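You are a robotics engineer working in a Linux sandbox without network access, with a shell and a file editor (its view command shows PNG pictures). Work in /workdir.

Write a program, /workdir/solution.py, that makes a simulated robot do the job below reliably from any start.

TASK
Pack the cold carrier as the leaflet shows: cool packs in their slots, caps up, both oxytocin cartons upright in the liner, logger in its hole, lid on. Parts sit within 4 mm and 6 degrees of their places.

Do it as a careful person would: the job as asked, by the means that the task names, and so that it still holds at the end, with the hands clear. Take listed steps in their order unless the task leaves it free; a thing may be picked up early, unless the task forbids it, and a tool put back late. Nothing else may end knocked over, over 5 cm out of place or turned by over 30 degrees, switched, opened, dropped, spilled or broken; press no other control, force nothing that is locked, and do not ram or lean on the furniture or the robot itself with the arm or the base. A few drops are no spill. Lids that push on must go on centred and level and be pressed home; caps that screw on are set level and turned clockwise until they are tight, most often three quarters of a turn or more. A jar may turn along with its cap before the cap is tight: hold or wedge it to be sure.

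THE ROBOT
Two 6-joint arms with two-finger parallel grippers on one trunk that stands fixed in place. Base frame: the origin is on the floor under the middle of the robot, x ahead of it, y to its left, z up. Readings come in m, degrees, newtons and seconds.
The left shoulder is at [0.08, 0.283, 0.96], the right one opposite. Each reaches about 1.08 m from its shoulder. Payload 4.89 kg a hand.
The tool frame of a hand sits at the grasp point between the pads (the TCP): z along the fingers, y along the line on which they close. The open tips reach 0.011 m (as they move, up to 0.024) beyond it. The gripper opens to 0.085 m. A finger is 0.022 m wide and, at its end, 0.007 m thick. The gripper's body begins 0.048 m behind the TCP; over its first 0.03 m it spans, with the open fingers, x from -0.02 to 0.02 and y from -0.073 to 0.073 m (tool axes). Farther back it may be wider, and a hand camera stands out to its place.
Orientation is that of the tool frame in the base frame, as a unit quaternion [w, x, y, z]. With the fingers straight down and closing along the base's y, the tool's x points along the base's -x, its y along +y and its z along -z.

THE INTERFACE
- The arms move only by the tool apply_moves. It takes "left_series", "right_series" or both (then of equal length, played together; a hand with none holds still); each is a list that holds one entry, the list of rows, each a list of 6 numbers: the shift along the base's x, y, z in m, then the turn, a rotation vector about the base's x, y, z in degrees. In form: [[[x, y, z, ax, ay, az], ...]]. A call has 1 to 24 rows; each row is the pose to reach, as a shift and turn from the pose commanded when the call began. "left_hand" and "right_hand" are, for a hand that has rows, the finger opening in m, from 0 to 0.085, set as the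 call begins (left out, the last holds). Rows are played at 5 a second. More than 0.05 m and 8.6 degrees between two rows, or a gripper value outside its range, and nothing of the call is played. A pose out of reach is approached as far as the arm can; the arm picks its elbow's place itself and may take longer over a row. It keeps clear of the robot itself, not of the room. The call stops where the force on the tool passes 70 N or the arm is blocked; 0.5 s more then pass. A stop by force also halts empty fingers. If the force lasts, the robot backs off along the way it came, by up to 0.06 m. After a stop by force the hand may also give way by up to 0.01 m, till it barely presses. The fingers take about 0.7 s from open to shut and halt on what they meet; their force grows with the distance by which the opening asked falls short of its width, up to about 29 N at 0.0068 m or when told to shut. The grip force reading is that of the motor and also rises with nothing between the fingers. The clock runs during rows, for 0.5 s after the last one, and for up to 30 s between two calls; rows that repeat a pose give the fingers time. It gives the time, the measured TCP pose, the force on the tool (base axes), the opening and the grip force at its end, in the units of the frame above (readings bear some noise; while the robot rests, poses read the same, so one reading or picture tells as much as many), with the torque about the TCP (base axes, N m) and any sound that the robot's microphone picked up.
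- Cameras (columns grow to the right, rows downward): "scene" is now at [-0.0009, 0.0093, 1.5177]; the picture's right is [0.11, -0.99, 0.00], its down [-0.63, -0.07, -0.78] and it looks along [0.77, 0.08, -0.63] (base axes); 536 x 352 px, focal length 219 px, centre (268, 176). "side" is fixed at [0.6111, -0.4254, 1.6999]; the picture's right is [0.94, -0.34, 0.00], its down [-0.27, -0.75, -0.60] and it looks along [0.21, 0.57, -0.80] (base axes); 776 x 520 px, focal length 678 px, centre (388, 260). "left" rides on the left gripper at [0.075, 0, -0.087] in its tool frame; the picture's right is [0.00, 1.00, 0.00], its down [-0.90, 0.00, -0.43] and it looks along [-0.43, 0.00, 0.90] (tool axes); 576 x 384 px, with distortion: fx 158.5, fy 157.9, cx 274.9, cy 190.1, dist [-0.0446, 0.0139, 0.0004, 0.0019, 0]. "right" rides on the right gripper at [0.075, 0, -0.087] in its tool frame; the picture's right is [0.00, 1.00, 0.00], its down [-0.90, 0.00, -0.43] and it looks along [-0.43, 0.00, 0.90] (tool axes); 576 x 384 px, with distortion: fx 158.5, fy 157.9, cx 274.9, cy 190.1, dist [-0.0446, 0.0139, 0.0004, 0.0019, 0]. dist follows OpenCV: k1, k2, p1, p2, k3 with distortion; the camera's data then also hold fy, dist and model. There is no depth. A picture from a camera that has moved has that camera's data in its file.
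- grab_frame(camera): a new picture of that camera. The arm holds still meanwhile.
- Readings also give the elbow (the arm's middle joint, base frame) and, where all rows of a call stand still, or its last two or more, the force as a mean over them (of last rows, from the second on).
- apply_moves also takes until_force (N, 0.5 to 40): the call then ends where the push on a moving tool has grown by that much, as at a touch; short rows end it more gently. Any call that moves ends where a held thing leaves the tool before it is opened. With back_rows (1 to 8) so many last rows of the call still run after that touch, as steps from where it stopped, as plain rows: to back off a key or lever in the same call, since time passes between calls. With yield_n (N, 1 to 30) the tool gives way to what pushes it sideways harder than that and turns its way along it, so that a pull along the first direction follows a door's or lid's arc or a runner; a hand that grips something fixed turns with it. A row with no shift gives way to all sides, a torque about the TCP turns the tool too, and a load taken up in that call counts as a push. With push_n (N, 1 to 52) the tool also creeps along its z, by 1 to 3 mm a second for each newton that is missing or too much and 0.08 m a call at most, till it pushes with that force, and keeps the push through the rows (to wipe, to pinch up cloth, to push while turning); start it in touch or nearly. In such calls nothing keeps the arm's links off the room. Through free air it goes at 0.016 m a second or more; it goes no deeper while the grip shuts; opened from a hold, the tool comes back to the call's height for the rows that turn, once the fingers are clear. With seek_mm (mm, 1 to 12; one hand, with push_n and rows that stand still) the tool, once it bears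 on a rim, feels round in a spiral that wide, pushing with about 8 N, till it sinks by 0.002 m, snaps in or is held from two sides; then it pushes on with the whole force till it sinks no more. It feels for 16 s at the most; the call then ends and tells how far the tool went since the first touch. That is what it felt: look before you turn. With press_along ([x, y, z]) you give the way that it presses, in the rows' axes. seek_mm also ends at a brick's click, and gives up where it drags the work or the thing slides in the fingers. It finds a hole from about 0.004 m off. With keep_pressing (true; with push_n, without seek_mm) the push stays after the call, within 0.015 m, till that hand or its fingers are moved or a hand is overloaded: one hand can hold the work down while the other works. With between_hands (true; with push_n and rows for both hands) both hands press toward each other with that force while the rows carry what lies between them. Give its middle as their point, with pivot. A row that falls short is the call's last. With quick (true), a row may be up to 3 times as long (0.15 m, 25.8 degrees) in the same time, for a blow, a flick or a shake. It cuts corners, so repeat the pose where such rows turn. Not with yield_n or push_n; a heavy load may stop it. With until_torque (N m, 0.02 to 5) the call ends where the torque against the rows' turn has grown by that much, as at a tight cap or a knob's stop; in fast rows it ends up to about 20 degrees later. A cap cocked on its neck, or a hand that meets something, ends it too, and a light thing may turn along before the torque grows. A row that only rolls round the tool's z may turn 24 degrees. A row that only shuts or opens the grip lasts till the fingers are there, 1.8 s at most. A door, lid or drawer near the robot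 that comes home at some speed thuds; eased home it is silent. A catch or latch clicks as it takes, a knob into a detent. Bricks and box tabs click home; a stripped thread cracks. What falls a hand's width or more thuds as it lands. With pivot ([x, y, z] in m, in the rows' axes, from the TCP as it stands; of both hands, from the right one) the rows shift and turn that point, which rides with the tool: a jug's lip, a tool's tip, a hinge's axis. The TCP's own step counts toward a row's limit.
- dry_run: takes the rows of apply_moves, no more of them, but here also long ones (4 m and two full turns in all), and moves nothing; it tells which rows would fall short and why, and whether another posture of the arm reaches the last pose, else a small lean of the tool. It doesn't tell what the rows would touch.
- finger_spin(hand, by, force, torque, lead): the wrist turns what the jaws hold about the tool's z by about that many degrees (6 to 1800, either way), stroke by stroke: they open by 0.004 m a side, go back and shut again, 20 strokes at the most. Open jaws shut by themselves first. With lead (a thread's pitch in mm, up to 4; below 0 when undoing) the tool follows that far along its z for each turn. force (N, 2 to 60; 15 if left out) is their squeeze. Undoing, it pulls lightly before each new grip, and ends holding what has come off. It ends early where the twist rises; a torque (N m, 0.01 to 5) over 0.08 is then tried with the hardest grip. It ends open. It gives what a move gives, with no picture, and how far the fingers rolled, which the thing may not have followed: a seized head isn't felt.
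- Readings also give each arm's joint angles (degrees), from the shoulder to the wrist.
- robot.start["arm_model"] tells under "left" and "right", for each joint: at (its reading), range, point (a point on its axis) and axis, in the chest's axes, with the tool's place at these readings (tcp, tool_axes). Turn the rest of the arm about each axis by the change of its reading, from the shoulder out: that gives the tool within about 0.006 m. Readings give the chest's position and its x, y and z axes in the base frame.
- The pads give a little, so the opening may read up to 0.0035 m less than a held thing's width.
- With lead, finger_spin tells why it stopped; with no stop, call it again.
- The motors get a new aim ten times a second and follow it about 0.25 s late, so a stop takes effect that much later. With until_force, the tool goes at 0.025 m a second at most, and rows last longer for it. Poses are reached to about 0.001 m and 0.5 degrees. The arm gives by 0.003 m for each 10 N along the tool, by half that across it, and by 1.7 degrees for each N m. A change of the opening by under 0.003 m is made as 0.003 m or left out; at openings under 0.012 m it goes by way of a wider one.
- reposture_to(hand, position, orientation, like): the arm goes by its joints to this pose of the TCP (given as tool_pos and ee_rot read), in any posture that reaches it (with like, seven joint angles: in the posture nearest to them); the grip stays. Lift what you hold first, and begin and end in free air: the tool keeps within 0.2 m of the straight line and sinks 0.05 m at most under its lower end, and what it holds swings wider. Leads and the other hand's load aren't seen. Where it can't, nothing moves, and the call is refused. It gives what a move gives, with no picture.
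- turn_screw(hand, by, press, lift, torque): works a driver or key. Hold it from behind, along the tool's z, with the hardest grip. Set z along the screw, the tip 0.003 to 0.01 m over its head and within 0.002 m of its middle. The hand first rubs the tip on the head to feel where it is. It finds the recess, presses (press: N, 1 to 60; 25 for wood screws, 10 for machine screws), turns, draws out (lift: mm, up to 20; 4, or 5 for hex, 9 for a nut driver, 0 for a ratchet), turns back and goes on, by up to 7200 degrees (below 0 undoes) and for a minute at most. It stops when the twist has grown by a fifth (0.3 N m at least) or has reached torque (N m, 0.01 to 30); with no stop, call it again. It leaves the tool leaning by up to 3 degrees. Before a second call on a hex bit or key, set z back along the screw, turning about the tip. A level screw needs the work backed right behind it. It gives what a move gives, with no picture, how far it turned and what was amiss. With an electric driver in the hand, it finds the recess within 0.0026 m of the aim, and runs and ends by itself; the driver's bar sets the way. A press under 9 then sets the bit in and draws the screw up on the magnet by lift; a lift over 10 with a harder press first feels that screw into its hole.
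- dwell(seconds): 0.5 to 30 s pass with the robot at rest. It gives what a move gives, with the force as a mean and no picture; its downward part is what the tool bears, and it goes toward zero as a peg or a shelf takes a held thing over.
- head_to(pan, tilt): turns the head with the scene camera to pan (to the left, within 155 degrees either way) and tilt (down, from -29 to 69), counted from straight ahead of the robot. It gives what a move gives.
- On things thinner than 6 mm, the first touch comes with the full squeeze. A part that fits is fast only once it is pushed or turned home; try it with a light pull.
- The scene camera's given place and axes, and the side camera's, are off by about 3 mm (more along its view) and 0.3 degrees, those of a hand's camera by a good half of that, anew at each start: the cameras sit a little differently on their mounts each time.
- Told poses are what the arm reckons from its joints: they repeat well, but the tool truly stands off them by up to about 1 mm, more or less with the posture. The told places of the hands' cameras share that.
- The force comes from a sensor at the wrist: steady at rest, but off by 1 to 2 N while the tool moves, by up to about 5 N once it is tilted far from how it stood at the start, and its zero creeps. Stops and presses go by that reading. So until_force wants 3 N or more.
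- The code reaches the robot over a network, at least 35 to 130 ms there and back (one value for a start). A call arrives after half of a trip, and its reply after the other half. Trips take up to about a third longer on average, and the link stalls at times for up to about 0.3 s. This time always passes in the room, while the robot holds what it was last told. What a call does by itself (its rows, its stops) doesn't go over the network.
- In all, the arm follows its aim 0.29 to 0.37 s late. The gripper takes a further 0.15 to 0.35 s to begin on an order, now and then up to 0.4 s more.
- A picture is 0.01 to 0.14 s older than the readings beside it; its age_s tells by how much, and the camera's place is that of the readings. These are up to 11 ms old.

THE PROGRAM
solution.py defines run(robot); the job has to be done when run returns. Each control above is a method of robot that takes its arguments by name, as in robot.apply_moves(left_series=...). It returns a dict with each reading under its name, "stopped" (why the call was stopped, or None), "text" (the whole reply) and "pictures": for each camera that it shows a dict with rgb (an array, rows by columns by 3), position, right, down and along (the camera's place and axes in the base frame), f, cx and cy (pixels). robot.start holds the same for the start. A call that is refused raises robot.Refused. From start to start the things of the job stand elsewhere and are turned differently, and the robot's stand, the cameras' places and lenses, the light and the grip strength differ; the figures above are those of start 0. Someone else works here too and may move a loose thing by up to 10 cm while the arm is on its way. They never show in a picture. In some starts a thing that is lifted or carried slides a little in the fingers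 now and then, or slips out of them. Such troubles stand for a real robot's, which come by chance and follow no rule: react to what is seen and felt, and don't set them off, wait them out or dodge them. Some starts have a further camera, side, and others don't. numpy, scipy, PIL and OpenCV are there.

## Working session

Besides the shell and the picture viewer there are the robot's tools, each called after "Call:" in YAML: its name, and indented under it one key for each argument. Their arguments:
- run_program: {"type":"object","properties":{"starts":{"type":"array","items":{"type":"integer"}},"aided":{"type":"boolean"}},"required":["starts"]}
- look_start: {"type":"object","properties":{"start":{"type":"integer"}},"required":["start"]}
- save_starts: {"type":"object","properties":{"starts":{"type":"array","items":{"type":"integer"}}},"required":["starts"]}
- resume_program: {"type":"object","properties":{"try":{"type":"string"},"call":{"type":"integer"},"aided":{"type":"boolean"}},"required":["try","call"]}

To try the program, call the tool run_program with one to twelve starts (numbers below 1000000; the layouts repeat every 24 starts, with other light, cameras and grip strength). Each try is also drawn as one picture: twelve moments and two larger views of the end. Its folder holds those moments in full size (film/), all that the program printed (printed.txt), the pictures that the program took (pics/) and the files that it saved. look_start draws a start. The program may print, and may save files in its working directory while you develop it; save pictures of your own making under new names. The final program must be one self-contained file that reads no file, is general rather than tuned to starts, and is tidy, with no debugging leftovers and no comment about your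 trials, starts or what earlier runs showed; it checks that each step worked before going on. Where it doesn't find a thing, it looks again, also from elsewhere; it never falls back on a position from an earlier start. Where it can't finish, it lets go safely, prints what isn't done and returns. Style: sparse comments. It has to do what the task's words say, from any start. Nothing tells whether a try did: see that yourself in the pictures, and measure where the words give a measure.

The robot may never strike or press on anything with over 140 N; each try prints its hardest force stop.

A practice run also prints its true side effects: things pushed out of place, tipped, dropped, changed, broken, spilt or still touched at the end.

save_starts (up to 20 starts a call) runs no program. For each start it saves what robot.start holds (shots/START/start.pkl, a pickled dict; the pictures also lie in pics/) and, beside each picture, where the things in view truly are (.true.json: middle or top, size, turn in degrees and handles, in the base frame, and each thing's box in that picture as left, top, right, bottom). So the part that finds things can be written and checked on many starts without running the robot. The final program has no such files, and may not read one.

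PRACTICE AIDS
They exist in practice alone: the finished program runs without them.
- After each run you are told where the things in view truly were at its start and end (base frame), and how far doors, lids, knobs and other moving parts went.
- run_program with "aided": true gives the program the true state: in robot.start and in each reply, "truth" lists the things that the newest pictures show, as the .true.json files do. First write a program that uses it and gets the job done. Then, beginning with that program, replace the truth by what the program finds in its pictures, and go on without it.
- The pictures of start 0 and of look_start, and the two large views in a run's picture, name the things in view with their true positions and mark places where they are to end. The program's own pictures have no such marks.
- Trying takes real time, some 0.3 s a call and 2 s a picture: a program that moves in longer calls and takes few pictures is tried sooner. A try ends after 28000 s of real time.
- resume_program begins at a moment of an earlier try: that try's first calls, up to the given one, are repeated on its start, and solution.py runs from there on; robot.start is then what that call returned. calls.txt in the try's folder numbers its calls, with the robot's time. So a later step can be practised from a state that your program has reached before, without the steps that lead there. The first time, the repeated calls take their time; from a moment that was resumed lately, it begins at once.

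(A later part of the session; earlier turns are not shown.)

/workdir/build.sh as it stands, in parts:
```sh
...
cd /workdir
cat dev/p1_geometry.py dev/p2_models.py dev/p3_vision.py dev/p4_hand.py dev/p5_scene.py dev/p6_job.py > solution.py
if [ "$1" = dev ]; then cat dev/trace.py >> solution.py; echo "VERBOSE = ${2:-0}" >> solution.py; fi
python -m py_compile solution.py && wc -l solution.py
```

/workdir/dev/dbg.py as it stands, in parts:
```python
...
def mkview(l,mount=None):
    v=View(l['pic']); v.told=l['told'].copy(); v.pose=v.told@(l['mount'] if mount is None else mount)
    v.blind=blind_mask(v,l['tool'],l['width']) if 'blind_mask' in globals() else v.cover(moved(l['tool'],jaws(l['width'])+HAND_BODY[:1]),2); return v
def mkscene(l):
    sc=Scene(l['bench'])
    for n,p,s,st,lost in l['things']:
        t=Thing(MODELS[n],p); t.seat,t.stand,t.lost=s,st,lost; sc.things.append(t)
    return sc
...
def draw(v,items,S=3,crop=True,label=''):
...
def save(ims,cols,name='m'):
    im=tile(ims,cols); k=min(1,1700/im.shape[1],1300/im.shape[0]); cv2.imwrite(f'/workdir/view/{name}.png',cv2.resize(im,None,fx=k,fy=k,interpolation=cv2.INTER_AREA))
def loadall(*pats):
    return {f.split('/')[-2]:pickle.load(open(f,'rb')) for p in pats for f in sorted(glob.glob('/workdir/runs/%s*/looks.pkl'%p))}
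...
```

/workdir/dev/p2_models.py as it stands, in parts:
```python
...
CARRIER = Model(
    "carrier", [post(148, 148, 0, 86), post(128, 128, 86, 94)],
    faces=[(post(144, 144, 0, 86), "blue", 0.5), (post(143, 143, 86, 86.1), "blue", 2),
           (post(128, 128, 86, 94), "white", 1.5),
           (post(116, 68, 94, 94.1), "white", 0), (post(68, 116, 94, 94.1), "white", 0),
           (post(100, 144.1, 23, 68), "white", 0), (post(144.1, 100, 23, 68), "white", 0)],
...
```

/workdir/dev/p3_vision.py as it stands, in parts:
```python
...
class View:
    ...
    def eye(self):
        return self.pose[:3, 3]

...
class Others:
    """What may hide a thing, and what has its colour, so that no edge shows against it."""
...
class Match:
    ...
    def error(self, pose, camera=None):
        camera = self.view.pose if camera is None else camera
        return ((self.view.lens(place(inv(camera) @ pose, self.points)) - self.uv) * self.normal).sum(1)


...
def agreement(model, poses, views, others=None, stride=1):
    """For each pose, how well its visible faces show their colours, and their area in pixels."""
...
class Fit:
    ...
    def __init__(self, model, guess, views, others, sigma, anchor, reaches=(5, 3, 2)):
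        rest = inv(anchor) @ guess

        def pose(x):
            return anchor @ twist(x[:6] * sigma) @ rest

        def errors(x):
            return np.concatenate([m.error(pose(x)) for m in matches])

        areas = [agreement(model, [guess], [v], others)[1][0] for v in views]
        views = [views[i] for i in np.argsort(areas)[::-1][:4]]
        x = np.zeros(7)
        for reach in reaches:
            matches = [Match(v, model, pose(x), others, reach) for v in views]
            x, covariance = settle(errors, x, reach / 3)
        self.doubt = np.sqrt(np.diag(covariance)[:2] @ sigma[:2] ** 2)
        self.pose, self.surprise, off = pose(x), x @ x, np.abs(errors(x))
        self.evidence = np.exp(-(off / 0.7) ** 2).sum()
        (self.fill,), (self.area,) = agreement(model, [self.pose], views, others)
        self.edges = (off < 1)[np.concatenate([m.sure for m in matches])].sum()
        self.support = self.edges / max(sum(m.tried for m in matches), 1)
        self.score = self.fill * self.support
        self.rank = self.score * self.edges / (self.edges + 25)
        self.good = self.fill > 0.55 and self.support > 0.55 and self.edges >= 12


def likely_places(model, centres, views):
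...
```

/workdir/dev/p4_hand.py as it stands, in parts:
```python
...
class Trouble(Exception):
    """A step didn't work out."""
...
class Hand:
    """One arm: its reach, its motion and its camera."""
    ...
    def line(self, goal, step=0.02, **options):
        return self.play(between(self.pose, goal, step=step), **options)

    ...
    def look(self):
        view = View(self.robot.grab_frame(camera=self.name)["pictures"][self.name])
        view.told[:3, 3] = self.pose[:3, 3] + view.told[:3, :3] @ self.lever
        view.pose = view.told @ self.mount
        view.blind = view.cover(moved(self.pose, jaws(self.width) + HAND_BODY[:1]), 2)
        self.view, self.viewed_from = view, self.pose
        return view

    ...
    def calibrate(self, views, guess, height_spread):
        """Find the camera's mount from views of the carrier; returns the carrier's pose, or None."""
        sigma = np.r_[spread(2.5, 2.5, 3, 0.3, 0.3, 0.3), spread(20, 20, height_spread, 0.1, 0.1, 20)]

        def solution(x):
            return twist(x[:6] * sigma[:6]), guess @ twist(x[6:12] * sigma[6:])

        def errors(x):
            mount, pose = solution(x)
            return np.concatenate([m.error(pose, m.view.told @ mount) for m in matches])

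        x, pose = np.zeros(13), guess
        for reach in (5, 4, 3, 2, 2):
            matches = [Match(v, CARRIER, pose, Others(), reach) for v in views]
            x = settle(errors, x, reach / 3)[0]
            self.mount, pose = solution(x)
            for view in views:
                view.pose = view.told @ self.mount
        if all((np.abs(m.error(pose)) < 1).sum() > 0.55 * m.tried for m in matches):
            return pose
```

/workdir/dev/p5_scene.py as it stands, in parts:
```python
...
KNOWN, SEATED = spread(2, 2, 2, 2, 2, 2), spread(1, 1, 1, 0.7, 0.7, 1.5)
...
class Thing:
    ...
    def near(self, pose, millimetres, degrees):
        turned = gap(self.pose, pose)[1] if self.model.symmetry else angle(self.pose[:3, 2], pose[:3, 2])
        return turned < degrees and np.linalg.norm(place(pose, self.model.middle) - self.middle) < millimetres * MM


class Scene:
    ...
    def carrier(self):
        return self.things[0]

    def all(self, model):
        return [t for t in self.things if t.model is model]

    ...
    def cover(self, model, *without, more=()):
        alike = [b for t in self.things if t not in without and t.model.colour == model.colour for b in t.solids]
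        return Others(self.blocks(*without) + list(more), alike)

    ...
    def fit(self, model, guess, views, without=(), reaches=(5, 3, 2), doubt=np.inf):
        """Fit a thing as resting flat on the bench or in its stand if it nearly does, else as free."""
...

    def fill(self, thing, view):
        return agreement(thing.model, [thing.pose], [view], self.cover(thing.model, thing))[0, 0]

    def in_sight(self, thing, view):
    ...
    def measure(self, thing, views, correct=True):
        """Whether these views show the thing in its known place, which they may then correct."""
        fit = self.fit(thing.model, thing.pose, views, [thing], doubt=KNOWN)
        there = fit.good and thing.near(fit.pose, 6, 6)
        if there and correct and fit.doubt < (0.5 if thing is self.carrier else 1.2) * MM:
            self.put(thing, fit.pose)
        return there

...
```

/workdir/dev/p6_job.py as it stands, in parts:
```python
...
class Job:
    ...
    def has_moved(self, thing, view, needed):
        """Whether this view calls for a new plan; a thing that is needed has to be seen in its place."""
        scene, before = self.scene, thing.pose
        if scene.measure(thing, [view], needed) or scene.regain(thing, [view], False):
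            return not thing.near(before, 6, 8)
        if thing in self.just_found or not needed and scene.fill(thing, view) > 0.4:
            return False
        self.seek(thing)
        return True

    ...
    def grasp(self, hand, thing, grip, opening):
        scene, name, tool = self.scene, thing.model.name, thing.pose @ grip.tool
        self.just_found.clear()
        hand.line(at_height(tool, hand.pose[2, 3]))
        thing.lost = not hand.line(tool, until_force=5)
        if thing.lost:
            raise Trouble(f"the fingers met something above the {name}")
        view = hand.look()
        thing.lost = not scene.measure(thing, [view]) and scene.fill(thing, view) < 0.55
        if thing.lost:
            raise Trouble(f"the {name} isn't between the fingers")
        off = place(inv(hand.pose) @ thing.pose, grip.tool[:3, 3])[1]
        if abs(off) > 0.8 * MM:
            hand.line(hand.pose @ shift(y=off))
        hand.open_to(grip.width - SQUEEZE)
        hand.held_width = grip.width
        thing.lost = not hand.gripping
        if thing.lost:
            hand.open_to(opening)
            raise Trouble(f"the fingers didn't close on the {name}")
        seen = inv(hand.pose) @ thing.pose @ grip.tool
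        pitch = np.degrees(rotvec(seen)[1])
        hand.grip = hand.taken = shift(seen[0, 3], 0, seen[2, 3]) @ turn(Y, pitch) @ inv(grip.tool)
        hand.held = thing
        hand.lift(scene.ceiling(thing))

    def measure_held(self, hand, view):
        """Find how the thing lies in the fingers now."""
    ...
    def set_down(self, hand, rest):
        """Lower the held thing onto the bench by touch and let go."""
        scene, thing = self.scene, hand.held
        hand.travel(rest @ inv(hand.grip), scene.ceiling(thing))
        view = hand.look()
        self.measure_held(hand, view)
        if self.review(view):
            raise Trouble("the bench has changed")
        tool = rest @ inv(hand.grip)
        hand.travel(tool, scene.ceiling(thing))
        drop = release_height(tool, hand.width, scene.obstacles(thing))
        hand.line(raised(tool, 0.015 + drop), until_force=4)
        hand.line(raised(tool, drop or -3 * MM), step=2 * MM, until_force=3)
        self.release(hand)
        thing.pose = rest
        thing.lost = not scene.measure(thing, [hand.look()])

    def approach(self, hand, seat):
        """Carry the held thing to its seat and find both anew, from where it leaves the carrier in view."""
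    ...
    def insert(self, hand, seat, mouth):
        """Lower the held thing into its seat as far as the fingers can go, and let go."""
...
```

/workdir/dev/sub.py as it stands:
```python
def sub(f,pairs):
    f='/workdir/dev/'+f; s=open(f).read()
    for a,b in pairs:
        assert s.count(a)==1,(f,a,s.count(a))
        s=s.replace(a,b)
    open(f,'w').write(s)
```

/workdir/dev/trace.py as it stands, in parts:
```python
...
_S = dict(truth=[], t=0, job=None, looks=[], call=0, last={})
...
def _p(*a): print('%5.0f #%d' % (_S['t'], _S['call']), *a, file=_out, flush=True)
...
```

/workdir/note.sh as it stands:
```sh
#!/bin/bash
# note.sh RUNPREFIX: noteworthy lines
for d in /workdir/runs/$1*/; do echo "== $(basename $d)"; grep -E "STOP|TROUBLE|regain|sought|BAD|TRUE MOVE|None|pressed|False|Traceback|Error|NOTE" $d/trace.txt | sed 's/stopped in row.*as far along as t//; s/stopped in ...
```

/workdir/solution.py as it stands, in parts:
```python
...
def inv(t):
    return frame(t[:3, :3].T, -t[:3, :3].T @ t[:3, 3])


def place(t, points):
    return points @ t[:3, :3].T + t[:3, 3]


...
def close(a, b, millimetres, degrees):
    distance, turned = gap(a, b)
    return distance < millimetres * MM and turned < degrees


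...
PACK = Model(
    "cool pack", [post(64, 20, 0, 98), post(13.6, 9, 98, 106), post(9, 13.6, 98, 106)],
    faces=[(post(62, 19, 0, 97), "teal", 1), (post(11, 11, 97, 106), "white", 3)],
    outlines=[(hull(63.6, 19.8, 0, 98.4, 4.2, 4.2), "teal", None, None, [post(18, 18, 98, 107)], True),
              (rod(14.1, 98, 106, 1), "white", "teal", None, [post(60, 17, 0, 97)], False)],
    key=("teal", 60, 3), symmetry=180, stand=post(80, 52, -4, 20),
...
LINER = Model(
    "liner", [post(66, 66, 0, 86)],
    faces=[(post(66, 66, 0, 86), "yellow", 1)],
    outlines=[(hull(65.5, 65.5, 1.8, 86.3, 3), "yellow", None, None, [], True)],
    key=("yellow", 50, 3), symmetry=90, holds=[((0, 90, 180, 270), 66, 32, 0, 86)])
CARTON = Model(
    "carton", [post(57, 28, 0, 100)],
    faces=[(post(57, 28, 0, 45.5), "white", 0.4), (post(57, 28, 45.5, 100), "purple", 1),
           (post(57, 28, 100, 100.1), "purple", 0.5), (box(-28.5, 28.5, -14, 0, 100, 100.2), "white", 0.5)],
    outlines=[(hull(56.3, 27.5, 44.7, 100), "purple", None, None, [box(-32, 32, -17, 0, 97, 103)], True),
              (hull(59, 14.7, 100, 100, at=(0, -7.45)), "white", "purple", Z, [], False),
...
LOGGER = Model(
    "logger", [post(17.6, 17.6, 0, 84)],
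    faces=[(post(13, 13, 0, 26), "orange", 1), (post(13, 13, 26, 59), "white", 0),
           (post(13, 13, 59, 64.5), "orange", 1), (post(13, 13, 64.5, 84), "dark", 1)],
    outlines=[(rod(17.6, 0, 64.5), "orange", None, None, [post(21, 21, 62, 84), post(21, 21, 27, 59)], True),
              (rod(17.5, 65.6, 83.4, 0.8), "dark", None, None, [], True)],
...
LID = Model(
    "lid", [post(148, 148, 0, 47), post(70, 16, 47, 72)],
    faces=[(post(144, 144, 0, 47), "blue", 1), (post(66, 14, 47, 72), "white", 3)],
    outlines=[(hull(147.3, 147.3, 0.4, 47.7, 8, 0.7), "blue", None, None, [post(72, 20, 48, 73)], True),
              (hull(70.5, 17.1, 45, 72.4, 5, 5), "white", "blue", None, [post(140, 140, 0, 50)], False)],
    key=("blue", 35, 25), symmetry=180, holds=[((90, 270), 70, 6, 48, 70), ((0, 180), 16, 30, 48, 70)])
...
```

```bash
cd /workdir && cat > /tmp/a.py <<'E'
exec(open('/workdir/dev/dbg.py').read())
L=loadall('015_start22','015_start16','015_start21')
ls=L['015_start22'][5:10]; views=[mkview(l,np.eye(4)) for l in ls]; sc=mkscene(ls[0])
h=Hand.__new__(Hand); 
mr=[]
p=h.calibrate(views,sc.carrier.pose,0.7); print(p,h.mount[:3,3])
ims=[]
for v in views:
    f=sc.fit(CARRIER,sc.carrier.pose,[v],sc.things,doubt=KNOWN); print(f.fill,f.support,f.edges,(f.pose-sc.carrier.pose)[:3,3]*1e3)
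    ims.append(draw(v,[(CARRIER,f.pose,Others())],3))
for run,call in (('015_start16',211),('015_start21',221),('015_start21',138)):
    l=min(L[run],key=lambda l:abs(l['call']-call)); v=mkview(l); sc=mkscene(l); print(sc.fill(sc.carrier,v))
    ims.append(draw(v,[(CARRIER,sc.carrier.pose,sc.cover(CARRIER,sc.carrier))],2))
save(ims,4)
E
python /tmp/a.py
```

```text
[[-0.21  0.98 -0.    0.75]
 [-0.98 -0.21  0.    0.07]
 [ 0.    0.    1.    0.85]
 [ 0.    0.    0.    1.  ]] [0. 0. 0.]
0.8344172357972839 0.6818181818181818 105 [-0.12 -0.48 -0.57]
0.8269477472303648 0.8823529411764706 300 [-0.29 -1.03 -0.01]
0.8218432655901367 0.9611307420494699 272 [-0.14 -0.79 -0.12]
0.8330425803991146 1.0 338 [-0.24 -0.98 -0.1 ]
0.8281165976461325 0.9933993399339934 301 [-0.34 -0.76 -0.29]
0.4238490908268381
0.41252296710022757
0.7364821713470856
```

View /workdir/view/m.png

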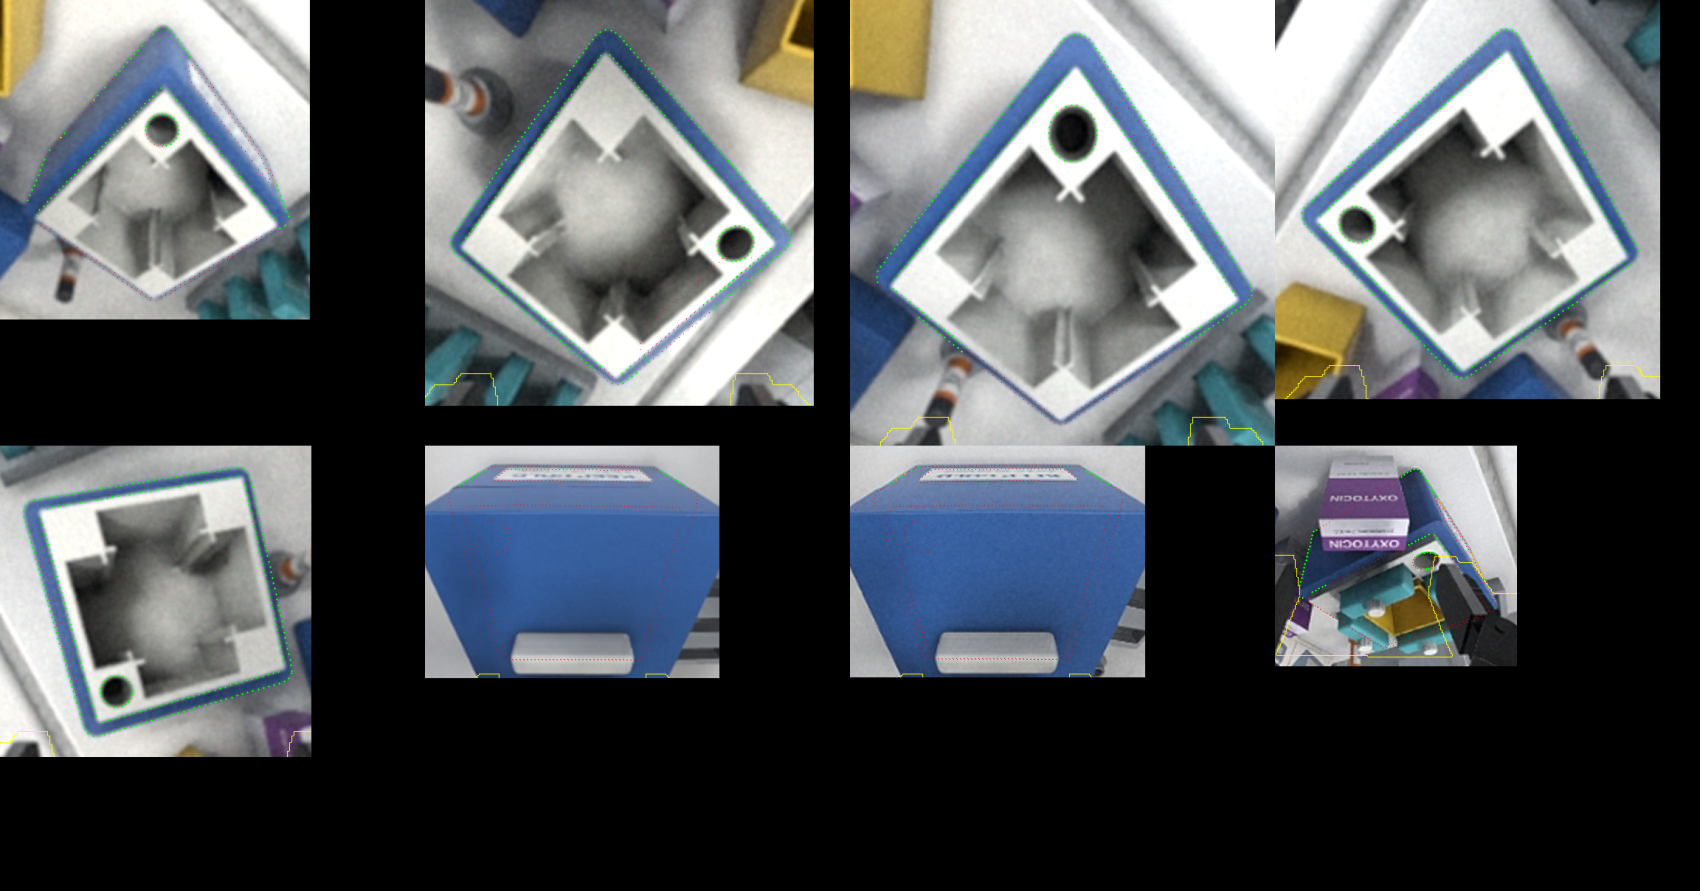

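```bash
cd /workdir && grep -h "  measure" runs/015*/trace.txt | grep -v carrier | awk '{for(i=1;i<=NF;i++){if($i=="d")d=$(i+1); if($i=="fill")f=$(i+1); if($i=="sup")s=$(i+1); if($i=="n")n=$(i+1)}; if(d<0.16 && (s<0.8||f<0.75||n<20)) print}' | cut -c1-130; grep -h "  held" runs/015*/trace.txt | awk '{for(i=1;i<=NF;i++){if($i=="fill")f=$(i+1); if($i=="sup")s=$(i+1)}; if(s<0.7||f<0.7||/NOTE/) print}' | cut -c1-210 | head -30; grep -h "seated" runs/015*/trace.txt | awk '{for(i=1;i<=NF;i++){if($i=="fill")f=$(i+1); if($i=="sup")s=$(i+1)}; if(s<0.75||f<0.7) print}' | cut -c1-150; ./note.sh 015_start3 170 | head -24;  ./note.sh 015_start23 170 | head;  ./note.sh 015_start4 170 | head
```

```text
  372 #185   measure lid d 0.13 fill 0.53 sup 0.00 n 1 BAD err [30.1 84.8 -0.8] yaw -1.5 tilt 0.0/0
  337 #159   measure carton d 0.15 fill 0.94 sup 0.65 n 36 err [-0.5  0.3  1.2] yaw 0.0 tilt 0.0/0
  262 #131   held NOTE slid fill 0.95 sup 0.65 n 46 sur 8 ev 69/82 loose [ 1.9 -0.1  1.7] [ 0.3  2.3 -0.2] took [ 1.9 -0.1  1.7] 6 err [ 2.4  0.8 -2.2] yaw 0.7 tilt 2.0/0
  266 #134   held  fill 0.95 sup 0.62 n 43 sur 1 ev 78/78 loose [ 0.3 -0.2  0.1] [ 0.3  0.3 -0.1] took [ 0.3 -0.2 -0.1] 6 err [ 3.   0.4 -2.1] yaw 0.2 tilt 0.4/2
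  300 #150   held  fill 0.94 sup 0.60 n 40 sur 4 ev 92/93 loose [ 0.2 -0.6  1.6] [-0.1  1.3  0.2] took [ 0.4 -0.6  0.3] 6 err [ 0.4  0.4 -0.8] yaw -0.5 tilt 0.8/0
  302 #152   held  fill 0.94 sup 0.63 n 42 sur 4 ev 78/69 loose [ 0.9 -0.4  1.6] [0.2 1.9 0.1] took [ 0.2 -0.1 -0.1] 6 err [ 0.3  1.4 -0.6] yaw -0.6 tilt 0.4/1
  309 #158   held  fill 0.94 sup 0.60 n 40 sur 3 ev 94/90 loose [-0.6  0.2  1.6] [-0.3  0.5  0.1] took [-0.4  0.4  0.2] 6 err [ 1.   1.2 -0.5] yaw -0.5 tilt 0.4/1
  316 #164   held  fill 0.94 sup 0.64 n 43 sur 6 ev 82/77 loose [ 1.  -0.6  1.6] [0.2 1.9 0.1] took [ 0.9 -0.1 -0.4] 6 err [-0.   0.8 -0.8] yaw 0.1 tilt 0.8/0
  152 #73   held NOTE slid fill 0.94 sup 1.00 n 66 sur 32 ev 65/80 loose [ 0.3 -0.3  4.9] [ 0.2  0.2 -0. ] took [ 0.3 -0.3  4.9] 6 err [0.2 0.1 0.2] yaw 0.1 tilt 0.3/0
  185 #92   held NOTE slid fill 0.96 sup 0.99 n 68 sur 27 ev 71/81 loose [ 0.7 -0.4  3.9] [0.2 0.1 0. ] took [ 0.7 -0.4  3.9] 6 err [0.1 0.1 0.7] yaw -0.1 tilt 0.2/0
  100 #43   held NOTE slid fill 0.95 sup 0.94 n 62 sur 44 ev 59/77 loose [ 1.1 -0.2  6.3] [-0.2  0.9  0.1] took [ 1.1 -0.2  6.3] 6 err [ 0.8 -0.3 -0.4] yaw 0.1 tilt 1.0/0
  239 #113   held NOTE slid fill 0.98 sup 1.00 n 68 sur 16 ev 63/67 loose [3.8 0.8 1.8] [-0.2  2.9 -0.2] took [3.8 0.8 1.8] 6 err [-0.2  0.6  0.7] yaw 0.8 tilt 3.0/2
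  342 #177 seated logger True 0.1s [ 48.3 -48.5  34.9] fill 0.87 sup 0.59 n 17 err [ 1.  -0.3  0.3] yaw -0.5 tilt 0.3/0
  348 #170 seated logger True 0.1s [ 48.8 -48.7  34.3] fill 0.89 sup 0.59 n 16 err [ 0.2 -0.4 -0.1] yaw 0.2 tilt 0.2/0
  358 #179 seated logger True 0.1s [ 48.5 -48.8  34.1] fill 0.91 sup 0.61 n 17 err [ 0.1 -0.7  0.1] yaw -0.1 tilt 0.1/0
  388 #194 seated lid False 0.0s [130.6 175.7   1.7] [] err [30.3 87.1  1.6] yaw -0.9 tilt 0.0/0
  362 #174 seated logger True 0.1s [ 48.2 -48.7  34.5] fill 0.89 sup 0.59 n 16 err [ 1.1  1.1 -0.3] yaw -0.0 tilt 0.1/0
  342 #170 seated logger True 0.1s [ 48.8 -48.7  34. ] fill 0.89 sup 0.67 n 18 err [ 0.3  0.1 -0.3] yaw -0.1 tilt 0.0/0
  359 #186 seated logger True 0.1s [ 49.  -48.8  34.7] fill 0.87 sup 0.59 n 17 err [0.6 0.7 0.2] yaw 0.3 tilt 0.2/0
  447 #228 seated lid False 0.7s [ -1.   19.6 135.7] fill 0.54 sup 0.24 n 163 BAD err [-11.8   2.3  35.6] yaw 0.1 tilt 0.3/16
  488 #238 seated lid False 1.3s [ -1.   19.6 135.7] fill 0.56 sup 0.32 n 233 BAD err [-11.8   2.3  35.6] yaw 0.1 tilt 0.3/16
  358 #173 seated logger True 0.1s [ 48.  -48.5  34.5] fill 0.89 sup 0.72 n 21 err [-0.   0.7  0.7] yaw -0.3 tilt 0.2/0
== 015_start3
   92 #41    STOP left stopped in row 5 (left hand): the held thing left the tool; the commanded pose is now the measured one F [-0.4, 0.6, 0.4] w 0.0551 z 1.0184 
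   93 #42 TROUBLE the cool pack has left the fingers
  105 #49 seated cool pack False 0.1s [-188.2   16.5   73.9] [] err [-0.2 -0.4 69.8] yaw 0.3 tilt 0.1/0
  105 #49   regain cool pack True 3.6s [0.801, 0.239, 0.907] err [-0.   0.4  0. ] yaw 0.2 tilt 0.0/0 ['0.99/1.00', '0.99/1.00', '0.94/0.98', '0.94/0.96']
  105 #49 sought cool pack
  120 #56    STOP left stopped in row 5 (left hand): the held thing left the tool; the commanded pose is now the measured one F [-0.3, 0.0, 0.5] w 0.0551 z 1.0269 
  121 #57 TROUBLE the cool pack has left the fingers
  133 #64 seated cool pack False 0.1s [-188.2   16.6   83.1] [] err [ 1.1 -0.5 78.9] yaw -2.0 tilt 0.2/0
  133 #64   regain cool pack True 3.4s [0.8, 0.24, 0.907] err [-0.4  0.5  0.2] yaw -0.8 tilt 0.0/0 ['0.99/1.00', '0.99/1.00', '0.95/1.00', '0.94/0.99']
  133 #64 sought cool pack
  152 #73   held NOTE slid fill 0.94 sup 1.00 n 66 sur 32 ev 65/80 loose [ 0.3 -0.3  4.9] [ 0.2  0.2 -0. ] took [ 0.3 -0.3  4.9] 6 err [0.2 0.1 0.2] yaw 0.1 tilt 0.3/0
  164 #79    STOP left  F [-0.6, 0.0, 1.0] w 0.0641 z 0.9682 
  185 #92   held NOTE slid fill 0.96 sup 0.99 n 68 sur 27 ev 71/81 loose [ 0.7 -0.4  3.9] [0.2 0.1 0. ] took [ 0.7 -0.4  3.9] 6 err [0.1 0.1 0.7] yaw -0.1 tilt 0.2/0
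  292 #148    STOP left h F [0.2, 0.4, 0.7] w 0.0659 z 1.0367 
  429 #219    STOP right stopped in row 9 (right hand): the held thing left the tool; the commanded pose is now the measured one F [2.3, 0.5, 0.6] w 0.0612 z 1.0566 
  430 #220 TROUBLE the lid has left the fingers
  447 #228   measure carrier d 0.29 fill 0.49 sup 0.28 n 196 BAD err [-0.4  0.1 -0.1] yaw 0.3 tilt 0.0/0
  447 #228   regain carrier False 2.0s [0.759, 0.054, 0.897] err [-0.5  0.1 -0.1] yaw 0.2 tilt 0.1/0 ['0.72/0.07', '0.65/0.08', '0.66/0.08', '0.66/0.08']
  447 #228 seated lid False 0.7s [ -1.   19.6 135.7] fill 0.54 sup 0.24 n 163 BAD err [-11.8   2.3  35.6] yaw 0.1 tilt 0.3/16
  447 #228   regain lid False 21.5s [0.779, 0.052, 1.022] err [-11.8   2.3  35.6] yaw 0.1 tilt 0.3/16 ['0.90/0.23', '0.88/0.22', '0.89/0.21', '0.91/0.20']
  488 #238   measure carrier d 0.36 fill 0.45 sup 0.52 n 312 BAD err [-0.3  0.2 -0.9] yaw 0.4 tilt 0.0/0
  488 #238   regain carrier False 3.2s [0.759, 0.054, 0.897] err [-0.5  0.1 -0.1] yaw 0.2 tilt 0.1/0 ['0.60/0.16', '0.61/0.16', '0.58/0.16', '0.56/0.16']
  488 #238 seated lid False 1.3s [ -1.   19.6 135.7] fill 0.56 sup 0.32 n 233 BAD err [-11.8   2.3  35.6] yaw 0.1 tilt 0.3/16
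== 015_start23
  197 #103    TRUE MOVE liner cup [0.69, -0.04, 0.893] [0.688, -0.099, 0.893] 0
  206 #104   measure liner d 0.22 fill 0.26 sup 0.03 n 3 BAD err [ 3.  57.6  0.2] yaw -2.3 tilt 0.0/0
  206 #104   regain liner True 0.2s [0.688, -0.099, 0.893] err [-0.2 -0.5  0.1] yaw -0.5 tilt 0.0/0 ['0.94/1.00', '0.94/1.00', '0.93/1.00', '0.93/1.00']
  262 #131   held NOTE slid fill 0.95 sup 0.65 n 46 sur 8 ev 69/82 loose [ 1.9 -0.1  1.7] [ 0.3  2.3 -0.2] took [ 1.9 -0.1  1.7] 6 err [ 2.4  0.8 -2.2] yaw 0.7 tilt 2.0/0
  306 #154    STOP left h F [0.9, -0.6, 1.7] w 0.056 z 1.0669 
  312 #160    STOP left h F [1.0, -1.0, 1.5] w 0.056 z 1.0669 
  384 #199   measure carrier d 0.20 fill 0.75 sup 0.51 n 46 BAD err [0.3 0.3 0.5] yaw 0.5 tilt 0.1/0
  391 #204   measure carrier d 0.22 fill 0.47 sup 0.36 n 26 BAD err [-0.   0.2  0.5] yaw 0.5 tilt 0.0/0
  405 #209 pressed
== 015_start4
  100 #43   held NOTE slid fill 0.95 sup 0.94 n 62 sur 44 ev 59/77 loose [ 1.1 -0.2  6.3] [-0.2  0.9  0.1] took [ 1.1 -0.2  6.3] 6 err [ 0.8 -0.3 -0.4] yaw 0.1 tilt 1.0/0
  239 #113   held NOTE slid fill 0.98 sup 1.00 n 68 sur 16 ev 63/67 loose [3.8 0.8 1.8] [-0.2  2.9 -0.2] took [3.8 0.8 1.8] 6 err [-0.2  0.6  0.7] yaw 0.8 tilt 3.0/2
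  389 #188    STOP right  F [0.2, 0.7, 0.2] w 0.07 z 1.0045 
  394 #192   measure carrier d 0.22 fill 0.55 sup 0.25 n 18 BAD err [-0.3 -0.7 -0. ] yaw 0.3 tilt 0.0/0
  409 #197 pressed
  409 #198   measure carrier d 0.24 fill 0.67 sup 0.00 n 0 BAD err [-0.  -0.2  0.2] yaw 0.1 tilt 0.0/0
```

```bash
cd /workdir && sed -n '/#219/,$p' runs/015_start3/trace.txt | cut -c1-200; ls runs/015_start3 runs/015_start3/film
```

```text
  429 #219    STOP right stopped in row 9 (right hand): the held thing left the tool; the commanded pose is now the measured one F [2.3, 0.5, 0.6] w 0.0612 z 1.0566 
  430 #220 TROUBLE the lid has left the fingers
  447 #228   measure carrier d 0.29 fill 0.49 sup 0.28 n 196 BAD err [-0.4  0.1 -0.1] yaw 0.3 tilt 0.0/0
  447 #228   regain carrier False 2.0s [0.759, 0.054, 0.897] err [-0.5  0.1 -0.1] yaw 0.2 tilt 0.1/0 ['0.72/0.07', '0.65/0.08', '0.66/0.08', '0.66/0.08']
  447 #228 seated lid False 0.7s [ -1.   19.6 135.7] fill 0.54 sup 0.24 n 163 BAD err [-11.8   2.3  35.6] yaw 0.1 tilt 0.3/16
  447 #228   regain lid False 21.5s [0.779, 0.052, 1.022] err [-11.8   2.3  35.6] yaw 0.1 tilt 0.3/16 ['0.90/0.23', '0.88/0.22', '0.89/0.21', '0.91/0.20']
  488 #238   measure carrier d 0.36 fill 0.45 sup 0.52 n 312 BAD err [-0.3  0.2 -0.9] yaw 0.4 tilt 0.0/0
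  488 #238   regain carrier False 3.2s [0.759, 0.054, 0.897] err [-0.5  0.1 -0.1] yaw 0.2 tilt 0.1/0 ['0.60/0.16', '0.61/0.16', '0.58/0.16', '0.56/0.16']
  488 #238 seated lid False 1.3s [ -1.   19.6 135.7] fill 0.56 sup 0.32 n 233 BAD err [-11.8   2.3  35.6] yaw 0.1 tilt 0.3/16
  488 #238   regain lid True 44.6s [0.79, 0.05, 0.986] err [-0.5  0.4  0.5] yaw -0.2 tilt 16.3/16 ['0.96/0.98', '0.96/0.97', '0.96/0.97', '0.96/0.97']
  488 #238 sought lid
  520 #240   measure lid d 0.16 fill 0.94 sup 1.00 n 207 err [-0.8  0.4  0.6] yaw -0.2 tilt 16.3/16
  524 #243   measure lid d 0.13 fill 0.94 sup 1.00 n 260 err [-0.8  0.4  0.7] yaw -0.2 tilt 16.3/16
  528 #245 fetched lid ('left', '33s', 'cost 0.5 w 69.8/85 tilt 20', array([-0. , -1.8, 65. ]))
  530 #247   held  fill 0.94 sup 0.90 n 229 sur 0 ev 236/236 loose [0.2 0.3 0.3] [-0.1 -0.1  0. ] took [0.2 0.3 0.2] 2 err [ 0.4 -0.1  0.7] yaw -0.5 tilt 0.2/0
  530 #247   measure carrier d 0.23 fill 0.85 sup 0.71 n 124 err [ 0.3 -0.2 -0.3] yaw 0.2 tilt 0.3/0
  534 #250   held  fill 0.93 sup 0.84 n 156 sur 1 ev 175/175 loose [ 0.  -0.   0.1] [ 0.   0.1 -0. ] took [ 0.  -0.   0.1] 2 err [-0.8  0.5  0.6] yaw -0.1 tilt 0.2/0
  534 #250   measure carrier d 0.20 fill 0.72 sup 0.48 n 39 BAD err [-0.4  0.2  0.1] yaw 0.2 tilt 0.0/0
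  537 #252 release lid [-0.1  0.2 86.5]
  541 #255   measure carrier d 0.22 fill 0.55 sup 0.37 n 25 BAD err [-0.6 -0.  -0.2] yaw 0.3 tilt 0.0/0
  541 #255 seated lid True 0.4s [-0.2 -0.6 86.6] fill 0.94 sup 0.96 n 162 err [-0.4  0.   0.2] yaw -0.6 tilt 0.1/0
  550 #259 pressed
  550 #260   measure carrier d 0.24 fill 0.67 sup 0.00 n 0 BAD err [ 0.3 -0.2 -0.2] yaw 0.2 tilt 0.0/0
  550 #260 seated lid True 0.2s [-0.3 -0.2 87. ] fill 0.97 sup 1.00 n 190 err [-0.2  0.1  0.6] yaw -0.6 tilt 0.2/0
  553 #261 end
runs/015_start3:
calls.txt
film
film.png
looks.pkl
pics
printed.txt
solution.py
trace.txt

runs/015_start3/film:
00_0s.png
01_30s.png
02_58s.png
03_85s.png
04_112s.png
05_149s.png
06_190s.png
07_240s.png
08_305s.png
09_361s.png
10_445s.png
11_553s.png
```

View /workdir/runs/015_start3/film.png

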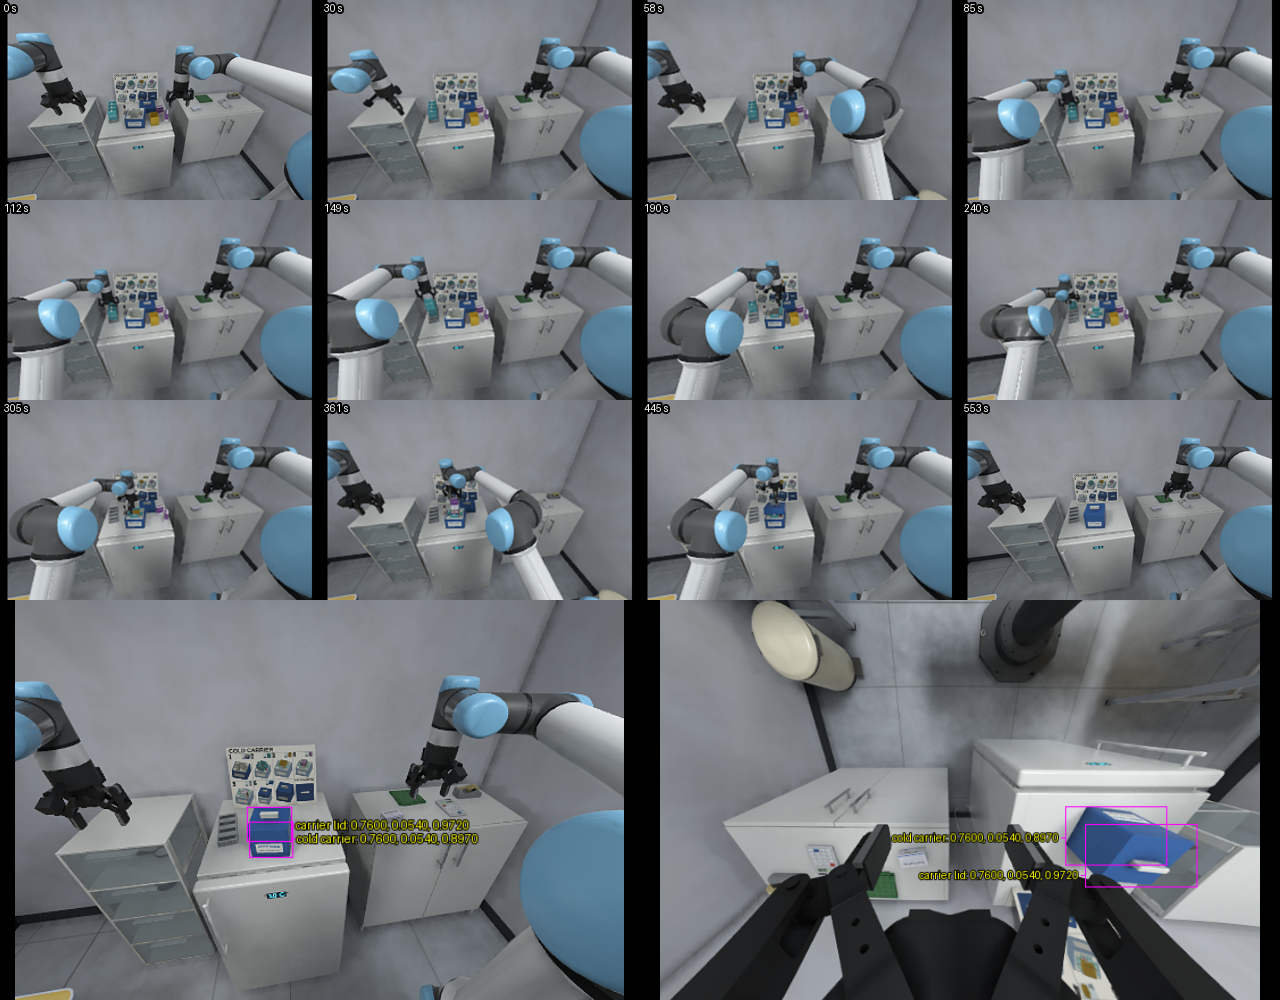

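```bash
cd /workdir && cat > /tmp/e.py <<'E'
import sys; sys.path.insert(0,'/workdir/dev')
from sub import sub
sub('p3_vision.py',[
('''        self.support = self.edges / max(sum(m.tried for m in matches), 1)
''','''        tried = sum(m.tried for m in matches)
        self.support = self.edges / max(tried, 1)
'''),
('''        self.good = self.fill > 0.55 and self.support > 0.55 and self.edges >= 12
''','''        self.good = self.fill > 0.55 and self.support > 0.55 and self.edges >= 12
        self.refuted = self.fill < 0.4 or self.support < 0.2 and tried > 30
'''),
])
sub('p4_hand.py',[
('''        if all((np.abs(m.error(pose)) < 1).sum() > 0.55 * m.tried for m in matches):
''','''        shares = [(np.abs(m.error(pose)) < 1).sum() / max(m.tried, 1) for m in matches]
        if min(shares) > 0.3 and np.median(shares) > 0.65:
'''),
])
sub('p5_scene.py',[
('''    def fill(self, thing, view):
        return agreement(thing.model, [thing.pose], [view], self.cover(thing.model, thing))[0, 0]
''','''    def gone(self, thing, view):
        """Whether the view shows that the thing isn't in its known place."""
        fit = self.fit(thing.model, thing.pose, [view], [thing], doubt=KNOWN)
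        return fit.refuted or fit.good and not thing.near(fit.pose, 6, 6)
'''),
])
sub('p6_job.py',[
('''not needed and scene.fill(thing, view) > 0.4:''','''not needed and not scene.gone(thing, view):'''),
('''        thing.lost = not scene.measure(thing, [view]) and scene.fill(thing, view) < 0.55
''','''        thing.lost = not scene.measure(thing, [view]) and scene.gone(thing, view)
'''),
('''        scene, thing = self.scene, hand.held
        for _ in range(4):
            hand.line(scene.carrier.pose @ goal @ inv(hand.grip), until_force=5)
            view = hand.look()
            self.measure_held(hand, view)
            if not scene.measure(scene.carrier, [view]) and scene.fill(scene.carrier, view) < 0.55:
                raise Trouble("the carrier has moved")
            if close(thing.pose, scene.carrier.pose @ goal, 2, 1.5):
''','''        scene, thing, trusted = self.scene, hand.held, False
        for _ in range(5):
            hand.line(scene.carrier.pose @ goal @ inv(hand.grip), until_force=5)
            view = hand.look()
            self.measure_held(hand, view)
            if not scene.measure(scene.carrier, [view]) and not trusted and scene.gone(scene.carrier, view):
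                self.approach(hand, goal)
                trusted = True
            elif close(thing.pose, scene.carrier.pose @ goal, 2, 1.5):
'''),
])
E
python /tmp/e.py; cat >> dev/trace.py <<'E'

# ---- injected drops
_inj = dict(rng=None, seen=set())
_play = Hand.play
def _play2(h, poses, width=None, **o):
    if DROPS and h.held and not o and _S.get('carry') and len(poses) > 1 and (id(h.held) not in _inj['seen']):
        _inj['seen'].add(id(h.held))
        if _inj['rng'] is None: _inj['rng'] = np.random.default_rng(int(abs(h.pose[:3, 3]).sum() * 1e4) + DROPS)
        r = _inj['rng']
        if r.random() < {PACK: 0.25, LINER: 0.6, CARTON: 0.45, LOGGER: 0.6, LID: 0.6}[h.held.model]:
            k = int(r.integers(0, len(poses) - 1))
            _p('NOTE INJECT drop', h.held.model.name, k, len(poses))
            if k: _play(h, poses[:k])
            return _play(h, poses[k:k + 3], h.held_width + 0.012)
    return _play(h, poses, width, **o)
Hand.play = _play2
_app = Job.approach
def _approach(j, h, s):
    _S['carry'] = True
    try: return _app(j, h, s)
    finally: _S['carry'] = False
Job.approach = _approach
E
sed -i 's|echo "VERBOSE = ${2:-0}" >> solution.py|echo "VERBOSE, DROPS = ${2:-0}, ${3:-0}" >> solution.py|' build.sh; ./build.sh dev 1 1
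```

```text
1627 solution.py
```

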